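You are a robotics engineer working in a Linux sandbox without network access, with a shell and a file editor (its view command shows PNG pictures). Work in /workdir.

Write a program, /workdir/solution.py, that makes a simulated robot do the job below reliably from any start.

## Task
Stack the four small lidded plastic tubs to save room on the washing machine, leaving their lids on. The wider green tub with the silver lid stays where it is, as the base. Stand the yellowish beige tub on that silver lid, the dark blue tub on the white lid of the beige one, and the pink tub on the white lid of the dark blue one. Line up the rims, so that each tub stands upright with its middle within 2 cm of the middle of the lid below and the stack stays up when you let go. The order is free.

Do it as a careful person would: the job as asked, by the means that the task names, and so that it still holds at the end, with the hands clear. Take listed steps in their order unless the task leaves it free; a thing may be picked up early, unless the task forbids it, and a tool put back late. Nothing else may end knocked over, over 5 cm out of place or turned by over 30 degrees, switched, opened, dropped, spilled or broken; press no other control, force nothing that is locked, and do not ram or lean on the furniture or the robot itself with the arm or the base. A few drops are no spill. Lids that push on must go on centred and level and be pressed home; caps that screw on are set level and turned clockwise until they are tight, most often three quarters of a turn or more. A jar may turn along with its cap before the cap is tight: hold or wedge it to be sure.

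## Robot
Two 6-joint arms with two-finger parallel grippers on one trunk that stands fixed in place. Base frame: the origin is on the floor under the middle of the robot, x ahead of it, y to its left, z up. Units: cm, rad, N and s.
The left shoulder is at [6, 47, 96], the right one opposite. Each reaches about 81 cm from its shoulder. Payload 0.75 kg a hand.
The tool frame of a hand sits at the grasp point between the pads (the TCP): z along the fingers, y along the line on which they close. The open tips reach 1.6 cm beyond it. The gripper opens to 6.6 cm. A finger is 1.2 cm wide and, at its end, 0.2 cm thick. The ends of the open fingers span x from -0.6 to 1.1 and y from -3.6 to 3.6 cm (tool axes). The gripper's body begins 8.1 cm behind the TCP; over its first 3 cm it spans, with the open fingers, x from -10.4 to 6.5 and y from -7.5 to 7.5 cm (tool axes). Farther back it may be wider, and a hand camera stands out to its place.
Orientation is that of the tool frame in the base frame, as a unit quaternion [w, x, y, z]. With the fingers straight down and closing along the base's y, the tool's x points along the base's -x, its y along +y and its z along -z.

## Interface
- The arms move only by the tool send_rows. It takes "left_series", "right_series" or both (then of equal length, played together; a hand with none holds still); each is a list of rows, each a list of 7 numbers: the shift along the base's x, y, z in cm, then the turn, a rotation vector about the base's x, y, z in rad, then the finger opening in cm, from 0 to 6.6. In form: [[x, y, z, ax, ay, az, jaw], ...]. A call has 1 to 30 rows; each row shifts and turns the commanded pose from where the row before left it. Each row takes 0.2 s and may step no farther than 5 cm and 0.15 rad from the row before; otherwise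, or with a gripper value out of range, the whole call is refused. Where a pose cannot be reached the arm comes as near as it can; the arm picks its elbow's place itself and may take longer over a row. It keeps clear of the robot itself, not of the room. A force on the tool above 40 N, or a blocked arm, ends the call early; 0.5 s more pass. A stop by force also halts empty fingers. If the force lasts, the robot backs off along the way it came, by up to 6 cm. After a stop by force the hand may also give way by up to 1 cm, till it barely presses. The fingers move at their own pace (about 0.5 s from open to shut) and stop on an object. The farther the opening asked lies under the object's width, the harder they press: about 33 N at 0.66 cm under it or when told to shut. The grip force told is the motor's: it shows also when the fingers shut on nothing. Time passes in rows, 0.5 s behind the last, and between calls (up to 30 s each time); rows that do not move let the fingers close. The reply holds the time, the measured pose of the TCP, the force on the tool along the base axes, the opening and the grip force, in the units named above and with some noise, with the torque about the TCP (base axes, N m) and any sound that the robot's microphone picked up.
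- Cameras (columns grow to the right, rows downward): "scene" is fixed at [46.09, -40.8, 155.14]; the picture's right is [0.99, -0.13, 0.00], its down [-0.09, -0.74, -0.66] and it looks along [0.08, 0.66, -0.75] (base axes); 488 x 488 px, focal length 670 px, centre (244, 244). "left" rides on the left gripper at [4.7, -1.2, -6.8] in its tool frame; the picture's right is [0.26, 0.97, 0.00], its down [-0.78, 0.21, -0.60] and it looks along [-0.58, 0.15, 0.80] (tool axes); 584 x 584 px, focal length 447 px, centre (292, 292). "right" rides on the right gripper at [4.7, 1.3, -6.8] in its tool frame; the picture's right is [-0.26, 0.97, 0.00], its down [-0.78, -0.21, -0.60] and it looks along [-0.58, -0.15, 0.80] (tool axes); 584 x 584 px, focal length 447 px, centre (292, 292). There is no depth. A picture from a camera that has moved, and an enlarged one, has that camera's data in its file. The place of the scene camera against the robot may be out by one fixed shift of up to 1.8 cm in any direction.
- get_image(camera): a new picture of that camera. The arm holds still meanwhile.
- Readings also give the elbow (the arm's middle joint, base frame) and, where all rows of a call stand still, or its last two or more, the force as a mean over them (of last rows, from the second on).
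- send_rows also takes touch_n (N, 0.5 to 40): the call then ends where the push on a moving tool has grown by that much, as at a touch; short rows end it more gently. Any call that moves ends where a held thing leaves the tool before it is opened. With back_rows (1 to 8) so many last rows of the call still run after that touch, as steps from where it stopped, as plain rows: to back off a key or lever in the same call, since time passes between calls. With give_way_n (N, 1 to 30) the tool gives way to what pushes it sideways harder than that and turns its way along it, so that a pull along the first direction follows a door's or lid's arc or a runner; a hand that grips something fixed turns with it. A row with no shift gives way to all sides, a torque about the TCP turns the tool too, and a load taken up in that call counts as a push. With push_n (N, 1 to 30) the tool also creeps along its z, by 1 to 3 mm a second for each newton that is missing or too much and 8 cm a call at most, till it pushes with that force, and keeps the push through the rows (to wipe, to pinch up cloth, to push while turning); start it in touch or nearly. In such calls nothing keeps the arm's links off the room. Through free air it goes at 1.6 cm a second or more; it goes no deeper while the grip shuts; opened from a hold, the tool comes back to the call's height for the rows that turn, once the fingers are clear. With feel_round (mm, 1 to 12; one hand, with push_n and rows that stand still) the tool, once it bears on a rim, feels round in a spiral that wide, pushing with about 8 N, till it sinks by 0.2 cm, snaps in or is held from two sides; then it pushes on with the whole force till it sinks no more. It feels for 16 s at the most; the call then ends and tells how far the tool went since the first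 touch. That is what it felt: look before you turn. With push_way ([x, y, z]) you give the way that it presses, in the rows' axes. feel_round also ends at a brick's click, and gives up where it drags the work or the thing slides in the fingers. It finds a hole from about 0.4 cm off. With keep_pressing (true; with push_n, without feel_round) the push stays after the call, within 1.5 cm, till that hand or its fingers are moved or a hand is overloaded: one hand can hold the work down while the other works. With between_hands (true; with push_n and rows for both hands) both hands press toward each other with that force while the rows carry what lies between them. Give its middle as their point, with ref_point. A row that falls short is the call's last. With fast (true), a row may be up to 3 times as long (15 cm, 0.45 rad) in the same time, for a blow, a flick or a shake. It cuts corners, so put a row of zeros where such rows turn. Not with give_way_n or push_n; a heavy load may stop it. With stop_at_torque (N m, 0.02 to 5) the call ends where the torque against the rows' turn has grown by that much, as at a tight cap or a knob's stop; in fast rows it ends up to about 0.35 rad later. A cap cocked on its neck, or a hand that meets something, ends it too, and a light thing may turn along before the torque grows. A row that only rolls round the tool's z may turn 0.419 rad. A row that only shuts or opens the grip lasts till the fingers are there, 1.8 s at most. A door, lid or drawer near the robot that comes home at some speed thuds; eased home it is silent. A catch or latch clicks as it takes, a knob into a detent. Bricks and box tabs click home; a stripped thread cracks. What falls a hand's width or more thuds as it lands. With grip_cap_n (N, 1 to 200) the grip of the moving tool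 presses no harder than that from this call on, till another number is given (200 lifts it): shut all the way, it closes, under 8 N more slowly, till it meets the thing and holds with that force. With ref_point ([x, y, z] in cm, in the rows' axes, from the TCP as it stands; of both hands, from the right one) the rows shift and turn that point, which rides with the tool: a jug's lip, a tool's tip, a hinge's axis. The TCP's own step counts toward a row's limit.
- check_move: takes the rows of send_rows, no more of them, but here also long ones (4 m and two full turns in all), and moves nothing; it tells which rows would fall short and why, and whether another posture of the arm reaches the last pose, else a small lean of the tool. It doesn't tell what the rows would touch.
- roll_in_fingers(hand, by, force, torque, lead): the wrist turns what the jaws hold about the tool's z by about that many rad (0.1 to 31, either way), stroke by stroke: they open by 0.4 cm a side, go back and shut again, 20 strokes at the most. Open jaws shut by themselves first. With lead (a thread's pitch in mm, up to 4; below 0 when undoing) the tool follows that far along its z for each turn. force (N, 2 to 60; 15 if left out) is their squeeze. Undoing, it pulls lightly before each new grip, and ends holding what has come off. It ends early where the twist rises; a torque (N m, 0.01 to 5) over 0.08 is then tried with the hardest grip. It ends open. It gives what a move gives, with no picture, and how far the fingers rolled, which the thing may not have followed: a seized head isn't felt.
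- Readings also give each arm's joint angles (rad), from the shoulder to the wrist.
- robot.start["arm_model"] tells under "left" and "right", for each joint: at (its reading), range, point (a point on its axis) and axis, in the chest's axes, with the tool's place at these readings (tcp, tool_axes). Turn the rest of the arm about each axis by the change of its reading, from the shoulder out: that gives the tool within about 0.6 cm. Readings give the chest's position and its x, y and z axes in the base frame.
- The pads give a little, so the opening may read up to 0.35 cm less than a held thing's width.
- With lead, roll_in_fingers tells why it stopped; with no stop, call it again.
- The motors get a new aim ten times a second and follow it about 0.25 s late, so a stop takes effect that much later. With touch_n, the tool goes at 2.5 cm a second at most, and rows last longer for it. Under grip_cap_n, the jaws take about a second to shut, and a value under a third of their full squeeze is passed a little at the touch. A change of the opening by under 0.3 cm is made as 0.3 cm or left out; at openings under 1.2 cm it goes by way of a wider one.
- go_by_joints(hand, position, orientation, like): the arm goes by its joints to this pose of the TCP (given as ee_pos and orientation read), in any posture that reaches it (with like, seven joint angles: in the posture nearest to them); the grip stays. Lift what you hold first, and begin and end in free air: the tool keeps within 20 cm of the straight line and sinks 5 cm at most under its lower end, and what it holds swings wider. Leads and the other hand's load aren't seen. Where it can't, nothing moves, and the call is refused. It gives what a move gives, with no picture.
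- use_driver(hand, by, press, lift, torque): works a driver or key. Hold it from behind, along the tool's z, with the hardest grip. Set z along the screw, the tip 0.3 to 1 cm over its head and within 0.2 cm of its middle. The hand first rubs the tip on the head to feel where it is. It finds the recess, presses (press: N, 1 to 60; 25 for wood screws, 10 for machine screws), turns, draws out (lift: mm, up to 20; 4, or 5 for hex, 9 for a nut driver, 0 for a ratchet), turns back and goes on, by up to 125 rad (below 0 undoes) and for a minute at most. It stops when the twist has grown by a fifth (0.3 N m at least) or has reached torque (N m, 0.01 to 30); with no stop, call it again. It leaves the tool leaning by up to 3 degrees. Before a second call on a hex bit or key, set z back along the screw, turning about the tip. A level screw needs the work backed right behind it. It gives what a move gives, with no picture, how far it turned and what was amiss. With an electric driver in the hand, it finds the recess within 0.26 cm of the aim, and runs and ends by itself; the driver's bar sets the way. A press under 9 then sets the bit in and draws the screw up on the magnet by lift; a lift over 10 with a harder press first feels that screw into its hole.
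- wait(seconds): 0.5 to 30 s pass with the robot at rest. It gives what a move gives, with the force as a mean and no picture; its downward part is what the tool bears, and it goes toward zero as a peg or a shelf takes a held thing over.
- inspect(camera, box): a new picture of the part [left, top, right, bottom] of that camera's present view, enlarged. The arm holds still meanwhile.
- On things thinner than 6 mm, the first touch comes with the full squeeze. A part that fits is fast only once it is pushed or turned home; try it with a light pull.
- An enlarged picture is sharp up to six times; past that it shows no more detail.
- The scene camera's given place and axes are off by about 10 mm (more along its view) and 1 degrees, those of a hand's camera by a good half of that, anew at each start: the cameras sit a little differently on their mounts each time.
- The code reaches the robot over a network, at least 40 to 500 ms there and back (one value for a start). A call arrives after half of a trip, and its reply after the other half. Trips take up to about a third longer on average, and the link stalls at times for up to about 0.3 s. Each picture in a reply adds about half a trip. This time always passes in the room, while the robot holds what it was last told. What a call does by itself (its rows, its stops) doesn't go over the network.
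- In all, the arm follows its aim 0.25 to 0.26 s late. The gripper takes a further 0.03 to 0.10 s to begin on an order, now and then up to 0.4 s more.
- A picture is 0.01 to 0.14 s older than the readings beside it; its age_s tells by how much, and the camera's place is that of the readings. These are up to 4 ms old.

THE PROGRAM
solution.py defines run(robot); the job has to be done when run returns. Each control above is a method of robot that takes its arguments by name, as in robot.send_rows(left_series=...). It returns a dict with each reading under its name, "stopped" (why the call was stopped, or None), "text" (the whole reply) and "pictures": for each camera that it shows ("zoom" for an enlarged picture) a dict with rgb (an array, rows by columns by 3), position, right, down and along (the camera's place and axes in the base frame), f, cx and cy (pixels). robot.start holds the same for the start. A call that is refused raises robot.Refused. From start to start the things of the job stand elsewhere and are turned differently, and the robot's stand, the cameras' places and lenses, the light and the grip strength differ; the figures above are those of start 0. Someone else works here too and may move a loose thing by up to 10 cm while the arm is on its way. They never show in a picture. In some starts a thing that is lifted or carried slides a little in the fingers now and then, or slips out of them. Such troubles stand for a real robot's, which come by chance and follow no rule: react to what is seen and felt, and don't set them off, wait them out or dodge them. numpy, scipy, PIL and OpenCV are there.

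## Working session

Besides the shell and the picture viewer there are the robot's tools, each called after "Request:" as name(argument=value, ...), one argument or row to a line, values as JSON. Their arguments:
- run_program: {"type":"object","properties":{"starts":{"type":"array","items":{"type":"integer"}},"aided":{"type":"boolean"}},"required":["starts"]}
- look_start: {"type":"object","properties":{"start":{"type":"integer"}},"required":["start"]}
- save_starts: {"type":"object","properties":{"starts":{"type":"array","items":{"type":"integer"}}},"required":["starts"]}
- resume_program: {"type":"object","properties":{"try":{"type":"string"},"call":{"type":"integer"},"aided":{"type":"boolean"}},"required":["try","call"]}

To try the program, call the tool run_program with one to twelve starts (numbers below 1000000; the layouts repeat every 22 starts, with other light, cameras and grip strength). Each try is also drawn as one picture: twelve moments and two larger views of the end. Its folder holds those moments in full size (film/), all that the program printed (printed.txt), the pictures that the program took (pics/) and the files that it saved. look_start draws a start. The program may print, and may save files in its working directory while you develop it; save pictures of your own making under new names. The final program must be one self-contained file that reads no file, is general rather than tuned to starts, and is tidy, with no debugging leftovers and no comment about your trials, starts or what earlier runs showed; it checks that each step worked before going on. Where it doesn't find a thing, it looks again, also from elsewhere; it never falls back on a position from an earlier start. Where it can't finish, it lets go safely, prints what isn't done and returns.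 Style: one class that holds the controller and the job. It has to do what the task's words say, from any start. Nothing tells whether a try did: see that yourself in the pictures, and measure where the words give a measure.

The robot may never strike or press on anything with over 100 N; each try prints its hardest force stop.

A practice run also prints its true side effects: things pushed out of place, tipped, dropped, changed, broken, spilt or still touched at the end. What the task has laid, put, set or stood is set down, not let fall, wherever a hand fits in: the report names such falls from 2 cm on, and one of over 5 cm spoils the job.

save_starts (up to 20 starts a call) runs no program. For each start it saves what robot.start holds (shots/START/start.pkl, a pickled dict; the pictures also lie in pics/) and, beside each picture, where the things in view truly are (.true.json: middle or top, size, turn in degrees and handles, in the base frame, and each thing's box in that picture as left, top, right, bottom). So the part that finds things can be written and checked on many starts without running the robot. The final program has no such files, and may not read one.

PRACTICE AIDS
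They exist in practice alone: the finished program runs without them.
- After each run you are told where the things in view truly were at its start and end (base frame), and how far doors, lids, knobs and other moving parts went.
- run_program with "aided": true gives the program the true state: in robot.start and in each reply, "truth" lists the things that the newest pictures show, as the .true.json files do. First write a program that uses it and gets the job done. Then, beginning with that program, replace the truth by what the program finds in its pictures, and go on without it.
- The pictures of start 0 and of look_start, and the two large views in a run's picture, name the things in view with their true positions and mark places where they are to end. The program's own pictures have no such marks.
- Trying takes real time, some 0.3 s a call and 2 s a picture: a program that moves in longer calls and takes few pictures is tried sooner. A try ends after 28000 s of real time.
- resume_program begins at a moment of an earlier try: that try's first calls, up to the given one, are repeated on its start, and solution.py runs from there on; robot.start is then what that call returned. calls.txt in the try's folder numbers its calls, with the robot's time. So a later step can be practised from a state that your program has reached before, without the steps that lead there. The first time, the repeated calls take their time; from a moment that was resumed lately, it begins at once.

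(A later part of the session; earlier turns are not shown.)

```bash
cd /workdir/dev && wc -l main.py && sed -n 1,420p main.py
```

```text
1075 main.py
"""Stack the beige, dark blue and pink tubs on the green one.

The tubs' outlines are fitted in the pictures, and a Kalman filter turns these fits into the places of the tubs and
the errors of the arms and cameras. One hand carries a tub while the camera of the other one watches.
Units: cm, rad, N.
"""
from types import SimpleNamespace as Record

import cv2
import numpy as np
from scipy import ndimage
from scipy.spatial.transform import Rotation

UP = np.array([0.0, 0.0, 1.0])
TCP = np.zeros(3)
SIDES = ("left", "right")

# The tubs in the order of the stack: sizes, height of the grip, and the colour of the body.
TUBS = {
    "green": Record(radius=3.5, body=4.0, height=5.5, grip=3.0, hue=-104.0, shade=(0.12, 0.95)),
    "beige": Record(radius=3.0, body=5.0, height=6.5, grip=3.8, hue=-62.0, shade=(0.2, 1.4)),
    "blue": Record(radius=3.0, body=4.0, height=5.5, grip=3.1, hue=105.0, shade=(0.03, 0.65)),
    "pink": Record(radius=3.0, body=4.0, height=5.5, grip=3.1, hue=4.0, shade=(0.2, 1.5)),
}
ROUNDING = 0.31
FOOT, WALL, SKIRT, LID = range(4)
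WASHER_HEIGHT = 85.0

# The arm. Each joint sags under its command and trails it by its play; both grow as the upper arm leans out.
JOINTS = [0, 1, 3, 4, 5, 6]
WAIST, SHOULDER, ELBOW, FOREARM, WRIST, ROLL = range(6)
LEAST_ELBOW, STRETCHED_ELBOW = 0.44, 0.95
LEVERS = np.array([60.0, 50.0, 30.0, 0.0, 20.0, 12.0])
SAG = np.radians([0.0, 0.85, 0.35, 0.0, 0.3, 0.0])
PLAY = np.radians([0.08, 0.5, 0.5, 0.0, 0.1, 0.1])
LEANING = np.radians([0.0, 1.1, 0.0, 0.0, 0.0, 0.0])
LADEN = np.radians([0.0, 0.5, 0.1, 0.0, 0.1, 0.0])

# The gripper in its tool frame: the outline of a shut finger as the hand camera sees it, and boxes round its parts.
FINGER = np.array([[1.87, 2.17, -3.3], [0.88, 0.114, 1.53], [0.87, -0.023, 1.54], [-0.09, -0.043, 1.5],
                   [-1.96, 0.464, -3.8]])
GRIPPER = [((-0.6, 1.1), (3.3, 3.9), (0.0, 1.6)), ((-1.3, 1.5), (3.3, 5.0), (-2.0, -1.0)),
           ((-2.0, 2.0), (3.3, 6.3), (-5.0, -3.0)), ((-2.0, 2.0), (3.3, 7.5), (-8.0, -6.5)),
           ((-3.0, 3.5), (0.0, 7.5), (-11.0, -8.0)), ((3.5, 6.5), (0.0, 2.8), (-10.0, -8.0)),
           ((-10.4, -3.0), (0.0, 3.5), (-13.0, -7.0)), ((-3.5, 3.5), (0.0, 4.0), (-22.0, -11.0))]
OPEN, HOLDING = 6.6, 4.5
SQUEEZE = 20.0

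STAND_OFF, SLOPE = 5.0, 0.75
HOVER = 3.0
TILTS = np.radians(np.arange(20, 66, 3))
LINED_UP = 1.1
MOST_ROUNDS = 20


class Setback(Exception):
    """A step did not go as planned."""


# ---------------------------------------------------------------- geometry

def unit(vector):
    return vector / np.linalg.norm(vector, axis=-1, keepdims=True)


def turn(vector):
    return cv2.Rodrigues(np.asarray(vector, float))[0]


def turn_vector(matrix):
    return Rotation.from_matrix(matrix).as_rotvec()


def skew(v):
    return np.array([[0.0, -v[2], v[1]], [v[2], 0.0, -v[0]], [-v[1], v[0], 0.0]])


def axes_along(axis):
    """Some axes whose z is this one."""
    side = unit(np.cross(axis, np.eye(3)[np.abs(axis).argmin()]))
    return np.column_stack([np.cross(side, axis), side, axis])


def attach(frame, position, axes=np.eye(3)):
    """A frame that rides on another. A frame's gain tells how it shifts and turns with the filter's state."""
    lever = frame.axes @ position
    gain = frame.gain.copy()
    gain[:3] -= skew(lever) @ frame.gain[3:]
    return Record(position=frame.position + lever, axes=frame.axes @ axes, gain=gain)


def arm_pose(arm, angles):
    """The tool's frame at these joint angles by the arm's model, with its gain by the joints."""
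    rotation, shift = np.eye(3), arm.chest
    points, axes = [], []
    for angle, point, axis in zip(angles - arm.at, arm.points, arm.axes):
        points.append(rotation @ point + shift)
        axes.append(rotation @ axis)
        step = turn(axis * angle)
        shift = shift + rotation @ (point - step @ point)
        rotation = rotation @ step
    position = rotation @ arm.tcp + shift
    gain = np.vstack([np.cross(axes, position - np.array(points)).T, np.transpose(axes)])
    return Record(position=position, axes=rotation @ arm.tool_axes, gain=gain)


def trail(arm, angles, going):
    """By how much the joints' readings exceed their commands while they go this way (1, -1, or 0 at rest)."""
    leaning = LEANING * np.sin(angles[SHOULDER] + 0.2)
    return arm.sag + LADEN * bool(arm.held) + leaning - going * (arm.play + leaning)


def sinking(shoulder, elbow):
    """The change of the joints' angles that turns shoulder and elbow down by so much and keeps the tool's tilt."""
    return np.array([0.0, shoulder, elbow, 0.0, -shoulder - elbow, 0.0])


def in_arches(path):
    """The path after its start, made of low arches where the arm is near full stretch.

    If shoulder and elbow turned against each other there, their friction would read as a force on the tool that
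    stops the arm. In an arch both rise and then both sink, with the elbow in the lead each time."""
    result, lead = [path[0]], sinking(0.004, 0.06)
    for count, angles in enumerate(path[1:], 2):
        last = result[-1]
        if min(last[ELBOW], angles[ELBOW]) > STRETCHED_ELBOW:
            result.append(angles)
        elif count == len(path) or np.abs(angles - last)[:FOREARM].max() > 0.16:
            top = (last + angles) / 2 - sinking(*np.abs(angles - last)[[SHOULDER, ELBOW]] / 2)
            result += [last - lead, top - lead, top, angles]
    return result[1:]


def upward(tilt):
    """Which way is up, in the axes of a tool whose fingers are tilted forward from straight down."""
    return np.array([-np.sin(tilt), 0.0, -np.cos(tilt)])


def outward(arm, position):
    return unit((position - arm.shoulder) * (1, 1, 0))


def box_points(boxes, spacing=2.0):
    """Points all through the boxes and through their mirror images in y."""
    grids = [np.meshgrid(*(np.linspace(low, high, 1 + int(np.ceil((high - low) / spacing))) for low, high in box))
             for box in boxes]
    points = np.vstack([np.stack(grid, axis=-1).reshape(-1, 3) for grid in grids])
    return np.vstack([points, points * (1, -1, 1)])


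def along_path(waypoints, spacing):
    parts = [np.linspace(a, b, 2 + int(np.linalg.norm(b - a) / spacing)) for a, b in zip(waypoints, waypoints[1:])]
    return np.vstack(parts)


# ---------------------------------------------------------------- pictures

def make_view(picture):
    """A picture with its white balance taken out, and with the dark, colourless robot marked as not free."""
    rgb = np.asarray(picture["rgb"], np.float32)
    logs = np.log(cv2.GaussianBlur(rgb, (0, 0), 1.0) + 4.0)
    chroma = logs[..., [0, 2]] - logs[..., [1]]
    grey = np.exp(logs).mean(axis=2)
    few, level = chroma[::4, ::4], grey[::4, ::4]
    pale = (level > np.percentile(level, 60)) & (np.linalg.norm(few, axis=2) < 0.28)
    if pale.sum() > 200:
        chroma = chroma - np.median(few[pale], axis=0)
    vivid, shade = np.linalg.norm(chroma, axis=2), grey / np.percentile(level, 85)
    brush = np.ones((7, 7), np.uint8)
    robot = cv2.morphologyEx(((shade < 0.36) & (vivid < 0.25)).astype(np.uint8), cv2.MORPH_OPEN, brush)
    axes = np.column_stack([picture[key] for key in ("right", "down", "along")])
    return Record(rgb=cv2.GaussianBlur(rgb, (0, 0), 0.7), vivid=vivid, shade=shade, colours={},
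                  hue=np.degrees(np.arctan2(chroma[..., 1], chroma[..., 0])),
                  free=1 - cv2.dilate(robot, brush).astype(np.float32),
                  f=float(picture["f"]), centre=np.array([picture["cx"], picture["cy"]]) - 0.5,
                  position=np.array(picture["position"], float), axes=Rotation.from_matrix(axes).as_matrix())


def sample(image, pixels):
    flat = pixels.reshape(-1, pixels.shape[-2], 2).astype(np.float32)
    values = cv2.remap(image, flat, None, cv2.INTER_LINEAR, borderMode=cv2.BORDER_REPLICATE)
    return values.reshape(pixels.shape[:-1] + image.shape[2:])


def project(view, points):
    return points[..., :2] / np.maximum(points[..., 2:], 0.5) * view.f + view.centre


def inside(view, pixels, margin=3):
    return ((pixels > margin) & (pixels < np.array(view.free.shape[::-1]) - 1 - margin)).all(axis=-1)


def visible(view, pixels):
    return inside(view, pixels) & (sample(view.free, pixels) > 0.99)


def colour_map(view, name):
    """How much each pixel looks like the body of this tub, from 0 to 1."""
    if name not in view.colours:
        tub = TUBS[name]
        off_hue = np.abs((view.hue - tub.hue + 180) % 360 - 180)
        likeness = (np.clip((27 - off_hue) / 12, 0, 1) * np.clip((view.vivid - 0.08) / 0.09, 0, 1)
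                    * np.clip((1.25 - view.vivid) / 0.3, 0, 1))
        view.colours[name] = (likeness * (view.shade > tub.shade[0]) * (view.shade < tub.shade[1])).astype(np.float32)
    return view.colours[name]


def bare_map(view):
    """Where the picture shows an even, grey surface with nothing in front of it. Shadows have a warm tint."""
    smooth = cv2.GaussianBlur(np.log(view.shade), (0, 0), 1.0)
    tinted = cv2.GaussianBlur(view.vivid, (0, 0), 1.5) > np.where(np.abs(view.hue + 50) < 60, 0.25, 0.08)
    busy = tinted | (np.hypot(*np.gradient(smooth)) > 0.03) | (view.shade < 0.35)
    busy = cv2.erode(cv2.dilate(busy.astype(np.uint8), np.ones((19, 19))), np.ones((11, 11)))
    _, patches, stats, _ = cv2.connectedComponentsWithStats(1 - busy)
    return ((busy == 0) & (stats[patches, cv2.CC_STAT_AREA] > 0.03 * busy.size)).astype(np.float32)


def peak_offsets(response, offsets):
    """Where each row of responses peaks, finely and as an index."""
    index = np.clip(response.argmax(axis=1), 1, len(offsets) - 2)
    low, mid, high = (response[np.arange(len(index)), index + k] for k in (-1, 0, 1))
    fine = np.clip(0.5 * (low - high) / np.minimum(low - 2 * mid + high, -1e-6), -1, 1)
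    return offsets[index] + fine * (offsets[1] - offsets[0]), index


def edge_step(view, points, normals, pivot, found, trust, slack, prior, drift):
    """The shift and turn of an outline that best meet the edges found, what they tell, and what is left of them."""
    pixels_per_cm = view.f / points[:, 2] / np.linalg.norm(normals[:, :2], axis=1)
    rows = np.hstack([normals, np.cross(points - pivot, normals)]) * pixels_per_cm[:, None]
    move = np.zeros(6)
    for _ in range(4):
        weight = trust / (1 + ((found - rows @ move) / slack) ** 2) ** 2
        information = rows.T @ (rows * weight[:, None])
        move = np.linalg.solve(information + prior, rows.T @ (weight * found) - prior @ drift)
    return move, information, found - rows @ move


# ---------------------------------------------------------------- tubs and fingers in a picture (camera axes)

def facing(foot, axis):
    """The ways from a tub's axis to the camera and across, and the camera's distance from it and height along it."""
    height = -foot @ axis
    across = -foot - height * axis
    distance = max(np.linalg.norm(across), 1e-6)
    return across / distance, np.cross(axis, across / distance), distance, height


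def tub_outline(name, foot, axis):
    """Points of the edges that a tub shows, their outward normals, and which part of the tub they belong to."""
    tub = TUBS[name]
    radius, lid_radius, skirt, top = tub.radius - 0.037, tub.radius + 0.026, tub.body + 0.117, tub.height - 0.06
    near, side, distance, height = facing(foot, axis)
    angles = np.linspace(-np.pi, np.pi, 72, endpoint=False)
    out = np.outer(np.cos(angles), near) + np.outer(np.sin(angles), side)
    parts = []
    for kind, ring, level, way in ((FOOT, radius - ROUNDING, ROUNDING, -1),
                                   (LID, lid_radius - ROUNDING, top - ROUNDING, 1)):
        a, b = ring - distance * np.cos(angles), level - height
        for sign in (-1, 1):
            slope = np.arctan2(b, a) + sign * np.arccos(np.clip(-ROUNDING / np.hypot(a, b), -1, 1))
            keep = (np.cos(slope) > 0) & (way * np.sin(slope) > 0)
            normals = (np.cos(slope)[:, None] * out + np.outer(np.sin(slope), axis))[keep]
            parts.append((foot + level * axis + ring * out[keep] + ROUNDING * normals, normals, kind))
    points = (foot + skirt * axis + lid_radius * out)[distance * np.cos(angles) > lid_radius + 0.1 * distance]
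    normals = unit(np.cross(np.cross(axis, points - foot), points))
    parts.append((points, normals * np.sign(normals @ axis)[:, None], SKIRT))
    for kind, ring, levels in ((WALL, radius, np.linspace(0.5, tub.body - 0.3, 14)),
                               (LID, lid_radius, np.linspace(skirt + 0.2, top - 0.4, 4))):
        for sign in (-1, 1) if distance > ring else ():
            normal = ring / distance * near + sign * np.sqrt(1 - (ring / distance) ** 2) * side
            parts.append((foot + ring * normal + np.outer(levels, axis), np.tile(normal, (len(levels), 1)), kind))
    points, normals = (np.vstack([part[i] for part in parts]) for i in (0, 1))
    kinds = np.concatenate([np.full(len(part[0]), part[2]) for part in parts])
    ahead = points[:, 2] > 1.0
    return points[ahead], normals[ahead], kinds[ahead]


def tub_face(name, foot, axis):
    """Points on the side of a tub's body that faces the camera."""
    tub = TUBS[name]
    near, side, distance, _ = facing(foot, axis)
    angles = np.linspace(-0.85, 0.85, 13) * np.arccos(min(tub.radius / distance, 0.9))
    out = np.outer(np.cos(angles), near) + np.outer(np.sin(angles), side)
    levels = np.linspace(0.5, tub.body - 0.4, 6)
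    return (foot + tub.radius * out[:, None] + levels[:, None] * axis).reshape(-1, 3)


def colour_search(view, name, foot, axis, reach):
    """Shift an outline by up to reach, and scale it, to where it best encloses the tub's colour; with its score."""
    colour = colour_map(view, name)
    middle = foot + axis * TUBS[name].body / 2
    points, normals, kinds = tub_outline(name, foot, axis)
    body = kinds != LID
    if body.sum() < 10 or middle[2] < 3:
        return foot, 0.0
    size = view.f / middle[2]
    step = 0.3 * size * unit(normals[body, :2])
    rim = project(view, points[body])
    inner = np.vstack([project(view, tub_face(name, foot, axis)), rim - step])
    outer = np.vstack([rim + step, rim + 2.5 * step])
    anchor = project(view, middle)
    score, shift, scale = -1.0, np.zeros(2), 1.0
    for span in (reach, reach / 4):
        grid = np.linspace(-span, span, 11) * size
        shifts = shift + np.stack(np.meshgrid(grid, grid), axis=-1).reshape(-1, 2)
        for trial in (0.85, 0.92, 1.0, 1.08, 1.17):
            means = []
            for pixels, least in ((inner, 0.4), (outer, 0.2)):
                moved = anchor + (pixels - anchor) * trial + shifts[:, None]
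                seen = visible(view, moved)
                means.append((sample(colour, moved) * seen).sum(1) / np.maximum(seen.sum(1), least * len(pixels)))
            scores = means[0] - means[1] - 0.002 * np.linalg.norm(shifts, axis=1) / size - 0.02 * abs(trial - 1)
            if scores.max() > score:
                score, shift, scale = scores.max(), shifts[scores.argmax()], trial
    ray = np.append((anchor + shift - view.centre) / view.f, 1.0)
    return ray * middle[2] / scale - axis * TUBS[name].body / 2, score


def fit_tub(view, name, foot, axis, reach):
    """Fit a tub near this pose to its colour's border first, then to the sharp edges. None if it is not there."""
    foot, score = colour_search(view, name, foot, axis, reach)
    if score < 0.4:
        return None
    colour = colour_map(view, name)
    half = TUBS[name].height / 2
    middle = foot + half * axis
    first_middle, first_axis = middle, axis
    size = view.f / middle[2]
    prior = np.diag([3.0 ** -2] * 3 + [0.15 ** -2] * 3)
    coarse = [max(0.5 * size, 4)] * 3 + [max(0.25 * size, 3)] * 2
    fine = [max(0.15 * size, 2.5)] * 2 + [max(0.08 * size, 2.0)] * 2 + [1.5] * 3
    for stage, width in enumerate(coarse + fine):
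        points, normals, kinds = tub_outline(name, middle - half * axis, axis)
        if len(points) < 20 or middle[2] < 3:
            return None
        pixels, across = project(view, points)[:, None], unit(normals[:, :2])[:, None]
        offsets = np.linspace(-2, 2, 21) * width
        line = pixels + offsets[:, None] * across
        nearness = np.exp(-0.25 * (offsets / width) ** 2)
        band = across * max(0.1 * size, 1.5)
        border = sum(sample(colour, line - k * band) - sample(colour, line + k * band) for k in (0.5, 1.5)) / 2
        if stage < len(coarse):
            clarity = np.clip(border, 0, 1) * (kinds != LID)[:, None]
            found, index = peak_offsets(clarity * nearness, offsets)
        else:
            beside = [line + k * across[..., ::-1] * (1, -1) for k in (-1.5, 0, 1.5)]
            change = sum(sample(view.rgb, spot + across) - sample(view.rgb, spot - across) for spot in beside) / 3
            change = np.linalg.norm(change, axis=2)
            clarity = change / (change + 15)
            favour = np.where((kinds == LID)[:, None], 1, 0.5 + np.clip(border, 0, 0.5))
            _, index = peak_offsets(np.sqrt(change) * favour * nearness, offsets)
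            found, index = peak_offsets(change * (np.abs(np.arange(len(offsets)) - index[:, None]) <= 2), offsets)
        seen = visible(view, line[:, 5:16:5]).all(axis=1)
        clarity = clarity[np.arange(len(index)), index] * seen
        drift = np.concatenate([middle - first_middle, np.cross(first_axis, axis)])
        move, information, error = edge_step(view, points, normals, middle, found,
                                             (clarity / max(width / 2, 0.8)) ** 2, 0.5 * width, prior, drift)
        middle, axis = middle + move[:3], turn(move[3:]) @ axis
    body = kinds != LID
    met = (np.abs(error) < max(1.2, 0.03 * size)) & (clarity > 0.25)
    edges = met[body].sum() / max(seen[body].sum(), 1)
    if seen[body].sum() < 0.35 * body.sum() or edges < 0.65:
        return None
    return Record(middle=middle, axis=axis, information=information, score=score, edges=edges, seen=seen[body].mean())


def colour_blobs(view, name):
    """Rays to the middles of the largest patches of a tub's colour."""
    mask = cv2.morphologyEx((colour_map(view, name) > 0.5).astype(np.uint8), cv2.MORPH_OPEN, np.ones((3, 3)))
    _, _, stats, middles = cv2.connectedComponentsWithStats(mask)
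    areas = stats[1:, cv2.CC_STAT_AREA]
    return [np.append((middles[1 + i] - view.centre) / view.f, 1.0) for i in np.argsort(-areas)[:12] if areas[i] > 40]


def finger_outline(width, position, axes):
    """Points and outward normals of the fingers' edges, for a camera with this pose in the tool frame."""
    points, normals = [], []
    for way in (1, -1):
        corners = ((FINGER + (0, width / 2, 0)) * (1, way, 1) - position) @ axes
        for a, b, count in zip(corners, corners[1:], (24, 2, 10, 24)):
            points.append(np.linspace(a, b, count + 2)[1:-1])
            normals.append(np.tile(way * unit(np.cross(a, b)), (count, 1)))
    return np.vstack(points), np.vstack(normals)


def fit_fingers(view, width, position, axes):
    """The hand camera's pose in the tool frame, from where it shows the fingers. None if they are not clear."""
    dark = np.clip((0.6 - view.shade) / 0.25, 0, 1).astype(np.float32)
    first_position, first_axes = position, axes
    for span in (1.6, 0.5):
        points, normals = finger_outline(width, position, axes)
        grid = np.linspace(-span, span, 9)
        shifts = np.stack(np.meshgrid(grid, grid, grid), axis=-1).reshape(-1, 3)
        pixels = project(view, points + shifts[:, None])
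        band = unit(normals[:, :2]) * span * 10
        contrast = sum(sample(dark, pixels - k * band) - sample(dark, pixels + k * band) for k in (0.4, 1, 2))
        position = position - axes @ shifts[(contrast * inside(view, pixels)).sum(axis=1).argmax()]
    grey = view.rgb.mean(axis=2)
    prior = np.diag([0.7 ** -2] * 3 + [0.012 ** -2] * 3)
    for reach in (16, 10, 6, 4, 3, 2, 2):
        points, normals = finger_outline(width, position, axes)
        pixels, across = project(view, points), unit(normals[:, :2])[:, None]
        offsets = np.linspace(-reach, reach, 4 * reach + 1)
        line = pixels[:, None] + offsets[:, None] * across
        contrast = sample(grey, line + across) - sample(grey, line - across)
        found, index = peak_offsets(contrast * sample(dark, line - 3 * across), offsets)
        clear = (contrast[np.arange(len(index)), index] > 15) & inside(view, pixels)
        drift = -np.concatenate([(position - first_position) @ axes, turn_vector(first_axes.T @ axes)])
        move, information, error = edge_step(view, points, normals, TCP, found, clear, 0.35 * reach, prior, drift)
        position, axes = position - axes @ move[:3], axes @ turn(-move[3:])
    if (clear & (np.abs(error) < 1.5)).sum() < 0.7 * max(inside(view, pixels).sum(), 40):
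        return None
    return Record(position=position, axes=axes, information=information)


# ---------------------------------------------------------------- the controller and the job

class TubStacker:
    def __init__(self, robot):
        self.robot = robot
```

```bash
cd /workdir/dev && sed -n 420,760p main.py
```

```text
        self.robot = robot
        self.readings = dict(robot.start)
        self.arms = {side: self.make_arm(side) for side in SIDES}
        self.gripper = box_points(GRIPPER)
        self.tubs = {}
        self.staged = dict.fromkeys(TUBS, 0)
        self.room = None
        self.spots = []

        spreads = {"table": [0, 0, 1.0, 0, 0, 0], "wobble": [0] * 6, **dict.fromkeys(TUBS, [0] * 6)}
        for side in SIDES:
            spreads[side + " joints"] = np.radians([0.8, 0.9, 0.9, 2.5, 1.6, 3.0])
            spreads[side + " base"] = [0.4] * 3 + [0.002] * 3
            spreads[side + " tool"] = [0.2] * 3 + [0.005] * 3
            spreads[side] = [0.5] * 3 + [0.008] * 3
        self.part = {key: slice(6 * i, 6 * i + 6) for i, key in enumerate(spreads)}
        self.state = np.zeros(6 * len(spreads))
        self.covariance = np.diag(np.concatenate(list(spreads.values())) ** 2)

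    def make_arm(self, side):
        model = self.readings["arm_model"][side]
        points, chest = np.array(model["point"])[JOINTS], np.array(self.readings["chest position"])
        links = np.linalg.norm(np.diff([points[1], points[2], points[4], model["tcp"]], axis=0), axis=1)
        tool_axes = Rotation.from_matrix(np.transpose(model["tool_axes"])).as_matrix()
        return Record(side=side, chest=chest, points=points, axes=unit(np.array(model["axis"])[JOINTS]),
                      at=np.array(model["at"])[JOINTS], limits=np.array(model["range"])[JOINTS].T,
                      tcp=np.array(model["tcp"]), tool_axes=tool_axes, shoulder=chest + points[1],
                      reach=links[0] + links[1] - 0.8, hand=links[2], sag=SAG, play=PLAY, going=np.zeros(6),
                      command=None, jaw=OPEN, held=None, origin=None, mounted=False)

    def other(self, arm):
        return self.arms[SIDES[1 - SIDES.index(arm.side)]]

    def angles(self, arm):
        return np.array(self.readings[arm.side + "_joint angles"])[JOINTS]

    def width(self, arm):
        return self.readings[arm.side + "_width"]

    # ------------------------------------------------------------ the filter

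    def fixed(self, position, axes=np.eye(3)):
        return Record(position=np.array(position, float), axes=axes, gain=np.zeros((6, len(self.state))))

    def corrected(self, frame, key):
        """The frame shifted and turned, in its own axes, by this part of the state."""
        error = self.state[self.part[key]]
        result = attach(frame, error[:3], turn(error[3:]))
        result.gain[:, self.part[key]] += np.kron(np.eye(2), frame.axes)
        return result

    def reset(self, key, spreads):
        part = self.part[key]
        self.state[part] = self.covariance[part] = self.covariance[:, part] = 0
        self.loosen(key, spreads)

    def loosen(self, key, spreads):
        self.covariance[self.part[key], self.part[key]] += np.diag(np.square(spreads))

    def update(self, compare, noise, limit):
        """Take in a measurement unless it is too unlikely. compare gives its misfit and gain at the present state."""
        before = self.state.copy()
        for _ in range(3):
            misfit, gain = compare()
            misfit = misfit + gain @ (self.state - before)
            total = gain @ self.covariance @ gain.T + noise
            blend = np.linalg.solve(total, gain @ self.covariance).T
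            self.state = before + blend @ misfit
        if misfit @ np.linalg.solve(total, misfit) > limit:
            self.state = before
            return False
        self.covariance = self.covariance - blend @ total @ blend.T
        return True

    def table(self):
        return self.corrected(self.fixed(WASHER_HEIGHT * UP), "table")

    def tool(self, arm, angles=None):
        """Where the tool truly is at these readings of the joints."""
        joints = self.part[arm.side + " joints"]
        pose = arm_pose(arm, (self.angles(arm) if angles is None else angles) + self.state[joints])
        base = self.corrected(self.fixed(arm.shoulder), arm.side + " base")
        frame = attach(base, pose.position - arm.shoulder, pose.axes)
        frame.gain[:, joints] = pose.gain
        return self.corrected(frame, arm.side + " tool")

    def camera(self, view):
        frame = attach(self.tool(view.arm, view.angles), *view.mount)
        return self.corrected(self.corrected(frame, view.arm.side), "wobble")

    def pose(self, name):
        """A tub's frame: at the middle of its foot, with z toward its lid."""
        tub = self.tubs[name]
        parent = self.tool(tub.holder) if tub.holder else self.table()
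        return self.corrected(attach(parent, tub.position, tub.axes), name)

    def foot(self, name):
        return self.pose(name).position

    def top(self, name):
        return self.foot(name) + TUBS[name].height * UP

    def middle(self):
        """The middle of the work: the green tub, else the other tubs, else of what both arms reach."""
        feet = [self.foot(name) for name in (["green"] if "green" in self.tubs else self.tubs)]
        return np.mean(feet, axis=0) if feet else np.array([58.0, 0.0, WASHER_HEIGHT])

    def stand(self, name, position, spread):
        """Take a tub to stand here: on the table, or on the lid of another that lies at this height."""
        table = self.table().position[2]
        supports = {None: 0.0}
        for other, tub in self.tubs.items():
            if other != name and not tub.holder and np.linalg.norm((self.foot(other) - position)[:2]) < 4.0:
                supports[other] = tub.position[2] + TUBS[other].height
        support = min(supports, key=lambda key: abs(table + supports[key] - position[2]))
        self.tubs[name] = Record(position=np.append(position[:2], supports[support]), axes=np.eye(3),
                                 holder=None, support=support)
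        self.reset(name, [spread, spread, 0.04, 0.003, 0.003, 0])

    def hold(self, arm, name):
        tool, pose = self.tool(arm), self.pose(name)
        self.tubs[name] = Record(position=(pose.position - tool.position) @ tool.axes, axes=tool.axes.T @ pose.axes,
                                 holder=arm, support=None)
        self.reset(name, [0.3, 0.3, 0.3, 0.04, 0.04, 0])
        arm.held = name

    def hold_on(self, arm):
        """The held tub's foot and axis in the tool frame."""
        tool, pose = self.tool(arm), self.pose(arm.held)
        return (pose.position - tool.position) @ tool.axes, pose.axes[:, 2] @ tool.axes

    # ------------------------------------------------------------ seeing

    def look(self, arm):
        """Take a picture with a hand's camera and learn from it. Gives its view, which names the tubs seen."""
        return self.study(arm, self.robot.get_image(camera=arm.side)["pictures"][arm.side])

    def study(self, arm, picture):
        view = make_view(picture)
        view.arm, view.angles, view.seen = arm, self.angles(arm), set()
        nominal = arm_pose(arm, view.angles)
        view.mount = (view.position - nominal.position) @ nominal.axes, nominal.axes.T @ view.axes
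        self.reset("wobble", [0.03] * 3 + [0.002] * 3)
        if not arm.mounted and not arm.held:
            arm.mounted = self.measure_mount(view)
        free = view.free
        for name in TUBS:
            view.free = self.unhidden(view, name, free)
            outcome = self.track(view, name) if name in self.tubs else False
            view.free = free
            if outcome or (outcome is False and self.search(view, name)):
                view.seen.add(name)
        return view

    def measure_mount(self, view):
        fit = fit_fingers(view, self.width(view.arm), *view.mount)
        if fit is None:
            return False

        def compare():
            mount = self.corrected(self.fixed(*view.mount), view.arm.side)
            misfit = np.array([fit.position - mount.position, turn_vector(fit.axes @ mount.axes.T)]) @ mount.axes
            return misfit.ravel(), np.kron(np.eye(2), mount.axes.T) @ mount.gain

        noise = np.linalg.inv(fit.information / 4 + np.eye(6)) + np.diag([0.03 ** 2] * 3 + [0.002 ** 2] * 3)
        return self.update(compare, noise, 60)

    def in_camera(self, view, name):
        camera, pose = self.camera(view), self.pose(name)
        return (pose.position - camera.position) @ camera.axes, pose.axes[:, 2] @ camera.axes

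    def unhidden(self, view, name, free):
        """The free pixels, less those of the tubs in front of this one."""
        if name not in self.tubs:
            return free
        free = free.copy()
        poses = {other: self.in_camera(view, other) for other in self.tubs}
        ranges = {other: np.linalg.norm(foot + axis * TUBS[other].height / 2) for other, (foot, axis) in poses.items()}
        for other, pose in poses.items():
            points = tub_outline(other, *pose)[0]
            if ranges[other] < ranges[name] and len(points) > 2:
                hull = cv2.convexHull(np.round(project(view, points)).astype(np.int32))
                cv2.fillConvexPoly(free, hull, 0.0)
        return free

    def compare_tub(self, view, name, fit):
        camera, middle = self.camera(view), attach(self.pose(name), UP * TUBS[name].height / 2)
        expected = (middle.position - camera.position) @ camera.axes
        misfit = np.concatenate([fit.middle - expected, np.cross(middle.axes[:, 2] @ camera.axes, fit.axis)])
        return misfit, np.kron(np.eye(2), camera.axes.T) @ (middle.gain - attach(camera, expected).gain)

    def take_fit(self, view, name, fit, limit):
        noise = np.linalg.inv(fit.information / 3 + 0.1 * np.eye(6)) + np.diag([0.03 ** 2] * 3 + [0.008 ** 2] * 3)
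        noise[:3, :3] += np.outer(fit.middle, fit.middle) * (0.004 + 0.1 * fit.middle[2] / view.f) ** 2
        return self.update(lambda: self.compare_tub(view, name, fit), noise, limit)

    def track(self, view, name):
        """Look for a tub near where it should be. None where this picture would not show it."""
        foot, axis = self.in_camera(view, name)
        points, _, kinds = tub_outline(name, foot, axis)
        if (kinds != LID).sum() < 10 or visible(view, project(view, points[kinds != LID])).mean() < 0.35:
            return None
        gain = self.compare_tub(view, name, Record(middle=foot, axis=axis))[1][:2]
        reach = np.clip(3 * np.sqrt(np.trace(gain @ self.covariance @ gain.T)), 1.0, 7.0)
        fit = fit_tub(view, name, foot, axis, reach)
        return fit is not None and (self.take_fit(view, name, fit, 30) or self.relocate(view, name, fit))

    def search(self, view, name):
        """Look for a tub that stands anywhere on the table or on another tub."""
        if name in self.tubs and self.tubs[name].holder:
            return False
        camera, half = self.camera(view), TUBS[name].body / 2
        supports = [(self.top(other), 4.0) for other in self.tubs if other != name]
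        supports.append((np.append(self.middle()[:2], self.table().position[2]), 45.0))
        axis = UP @ camera.axes
        for ray in colour_blobs(view, name):
            for centre, radius in supports:
                foot = ray * (centre[2] + half - camera.position[2]) / min(ray @ axis, -0.02) - axis * half
                if np.linalg.norm(camera.position + camera.axes @ foot - centre) < radius:
                    fit = fit_tub(view, name, foot, axis, 2.5)
                    if fit and self.relocate(view, name, fit):
                        return True
        return False

    def relocate(self, view, name, fit):
        """Take a clear fit for a tub that has moved on the table or in the fingers."""
        if fit.score < 0.6 or fit.edges < 0.78 or fit.seen < 0.45:
            return False
        before = self.state.copy(), self.covariance.copy(), dict(self.tubs)
        if name in self.tubs and self.tubs[name].holder:
            self.loosen(name, [1.0, 1.0, 1.0, 0.3, 0.3, 0])
        else:
            camera = self.camera(view)
            self.stand(name, camera.position + camera.axes @ (fit.middle - fit.axis * TUBS[name].height / 2), 10.0)
        if self.take_fit(view, name, fit, 20):
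            return True
        self.state, self.covariance, self.tubs = before
        return False

    def confirm(self, name, arm):
        """See a tub with this hand's camera, or else with the other one."""
        if not any(name in self.look(viewer).seen for viewer in (arm, self.other(arm))):
            raise Setback(f"the {name} tub is not where it was")

    def map_room(self, views):
        """Find what else stands about: the space that shows against bare surface in none of the views."""
        corner = np.round(np.append(self.foot("green")[:2] - (40, 50), self.table().position[2] + 1))
        cells = corner + np.moveaxis(np.indices((70, 100, 32)), 0, -1)
        witnesses, clear = np.zeros(cells.shape[:3]), np.zeros(cells.shape[:3], bool)
        for view in views:
            camera = self.camera(view)
            points = (cells - camera.position) @ camera.axes
            pixels = project(view, points)
            seen = visible(view, pixels) & (points[..., 2] > 3)
            witnesses += seen & (sample(view.shade.astype(np.float32), pixels) > 0.45)
            clear |= seen & (sample(bare_map(view), pixels) > 0.99)
        solid = (witnesses >= 2) & ~clear
        for name in self.tubs:
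            solid[np.linalg.norm((cells - self.foot(name))[..., :2], axis=-1) < TUBS[name].radius + 3] = False
        solid = ndimage.binary_opening(solid, np.ones((3, 3, 3)))
        for level in range(1, solid.shape[2]):
            solid[..., level] &= ndimage.binary_dilation(solid[..., level - 1])
        self.room = Record(corner=corner, distance=ndimage.distance_transform_edt(~solid) - 0.3)
        if not self.spots:
            feet = np.array([self.foot(name)[:2] for name in self.tubs])
            hull = cv2.convexHull(feet.astype(np.float32))
            grid = cells[::2, ::2, 0, :2].reshape(-1, 2).tolist()
            self.spots = [*feet, *(spot for spot in grid if cv2.pointPolygonTest(hull, spot, True) > -1.0)]

    # ------------------------------------------------------------ moving

    def call(self, control, **arguments):
        reply = getattr(self.robot, control)(**arguments)
        self.readings.update(reply)
        return reply

    def take_command(self, arm):
        """Give the arm a known command where it stands."""
        command = self.angles(arm) - trail(arm, self.angles(arm), 0)
        command[FOREARM] = 0
        pose = arm_pose(arm, command)
        x, y, z, w = Rotation.from_matrix(pose.axes).as_quat()
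        self.call("go_by_joints", hand=arm.side, position=pose.position.tolist(), orientation=[w, x, y, z],
                  like=np.insert(command, 2, 0).tolist())
        arm.command = command

    def solve(self, arm, angles, point, position, up, rounds=3):
        """Readings that bring a point of the tool to a position, with a direction of the tool pointing up.

        The forearm is never rolled, so the hand always points away from its shoulder."""
        joints = self.part[arm.side + " joints"]
        for _ in range(rounds):
            frame = attach(self.tool(arm, angles), point)
            misfit = np.concatenate([position - frame.position, 30 * np.cross(frame.axes @ up, UP)[:2],
                                     [-2 * angles[ROLL]]])
            rows = np.vstack([frame.gain[:3, joints], 30 * frame.gain[3:5, joints], 2 * np.eye(6)[ROLL]])
            rows[:, FOREARM] = 0
            step = np.linalg.solve(rows.T @ rows + 0.3 * np.eye(6), rows.T @ misfit)
            if angles[ELBOW] + step[ELBOW] < LEAST_ELBOW:
                bend = np.eye(6)[ELBOW] * (LEAST_ELBOW - angles[ELBOW])
                misfit = misfit - rows @ bend
                rows[:, ELBOW] = 0
                step = np.linalg.solve(rows.T @ rows + 0.3 * np.eye(6), rows.T @ misfit) + bend
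            angles = np.clip(angles + step * min(1, 0.3 / max(np.abs(step).max(), 1e-9)), *arm.limits)
        return angles

    def move(self, arm, waypoints, up, point=TCP, pace=2.0):
        """Take a point of the tool along straight lines; up is reached at the first waypoint."""
        if arm.command is None:
            self.take_command(arm)
        path = [self.angles(arm)]
        frame = attach(self.tool(arm), point)
        position, way = frame.position, UP @ frame.axes
        for waypoint in waypoints:
            line = path[-1:]
            count = int(max(np.linalg.norm(waypoint - position) / 1.5, np.linalg.norm(up - way) / 0.07)) + 1
            for share in np.arange(1, count + 1) / count:
                line.append(self.solve(arm, line[-1], point, position + share * (waypoint - position),
                                       unit(way + share * (up - way))))
            path += in_arches(line)
            position, way = waypoint, up
        self.follow(arm, path[1:], pace)

    def follow(self, arm, path, pace=2.0, free=True):
        """Run the joints through these readings, with the command ahead of each by what its friction takes."""
        if arm.command is None:
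            self.take_command(arm)
        start = self.angles(arm)
        commands, aim, going = [arm.command], start, arm.going
        for angles in path:
            change = np.where(np.abs(angles - aim) > 0.0007, angles - aim, 0)
            went, going = going, np.where(change, np.sign(change), going)
            if (going != went)[[SHOULDER, ELBOW]].any() and aim[ELBOW] > STRETCHED_ELBOW:
                commands.append(aim - trail(arm, aim, going))
            aim = aim + change
            count = int(np.abs(change * LEVERS).max() / pace) + 1
            commands += list(np.linspace(commands[-1], aim - trail(arm, aim, going), count + 1)[1:])
        commands = np.array(commands)
        commands[1:, FOREARM] = 0
        poses = [arm_pose(arm, command) for command in commands]
        rows = []
```

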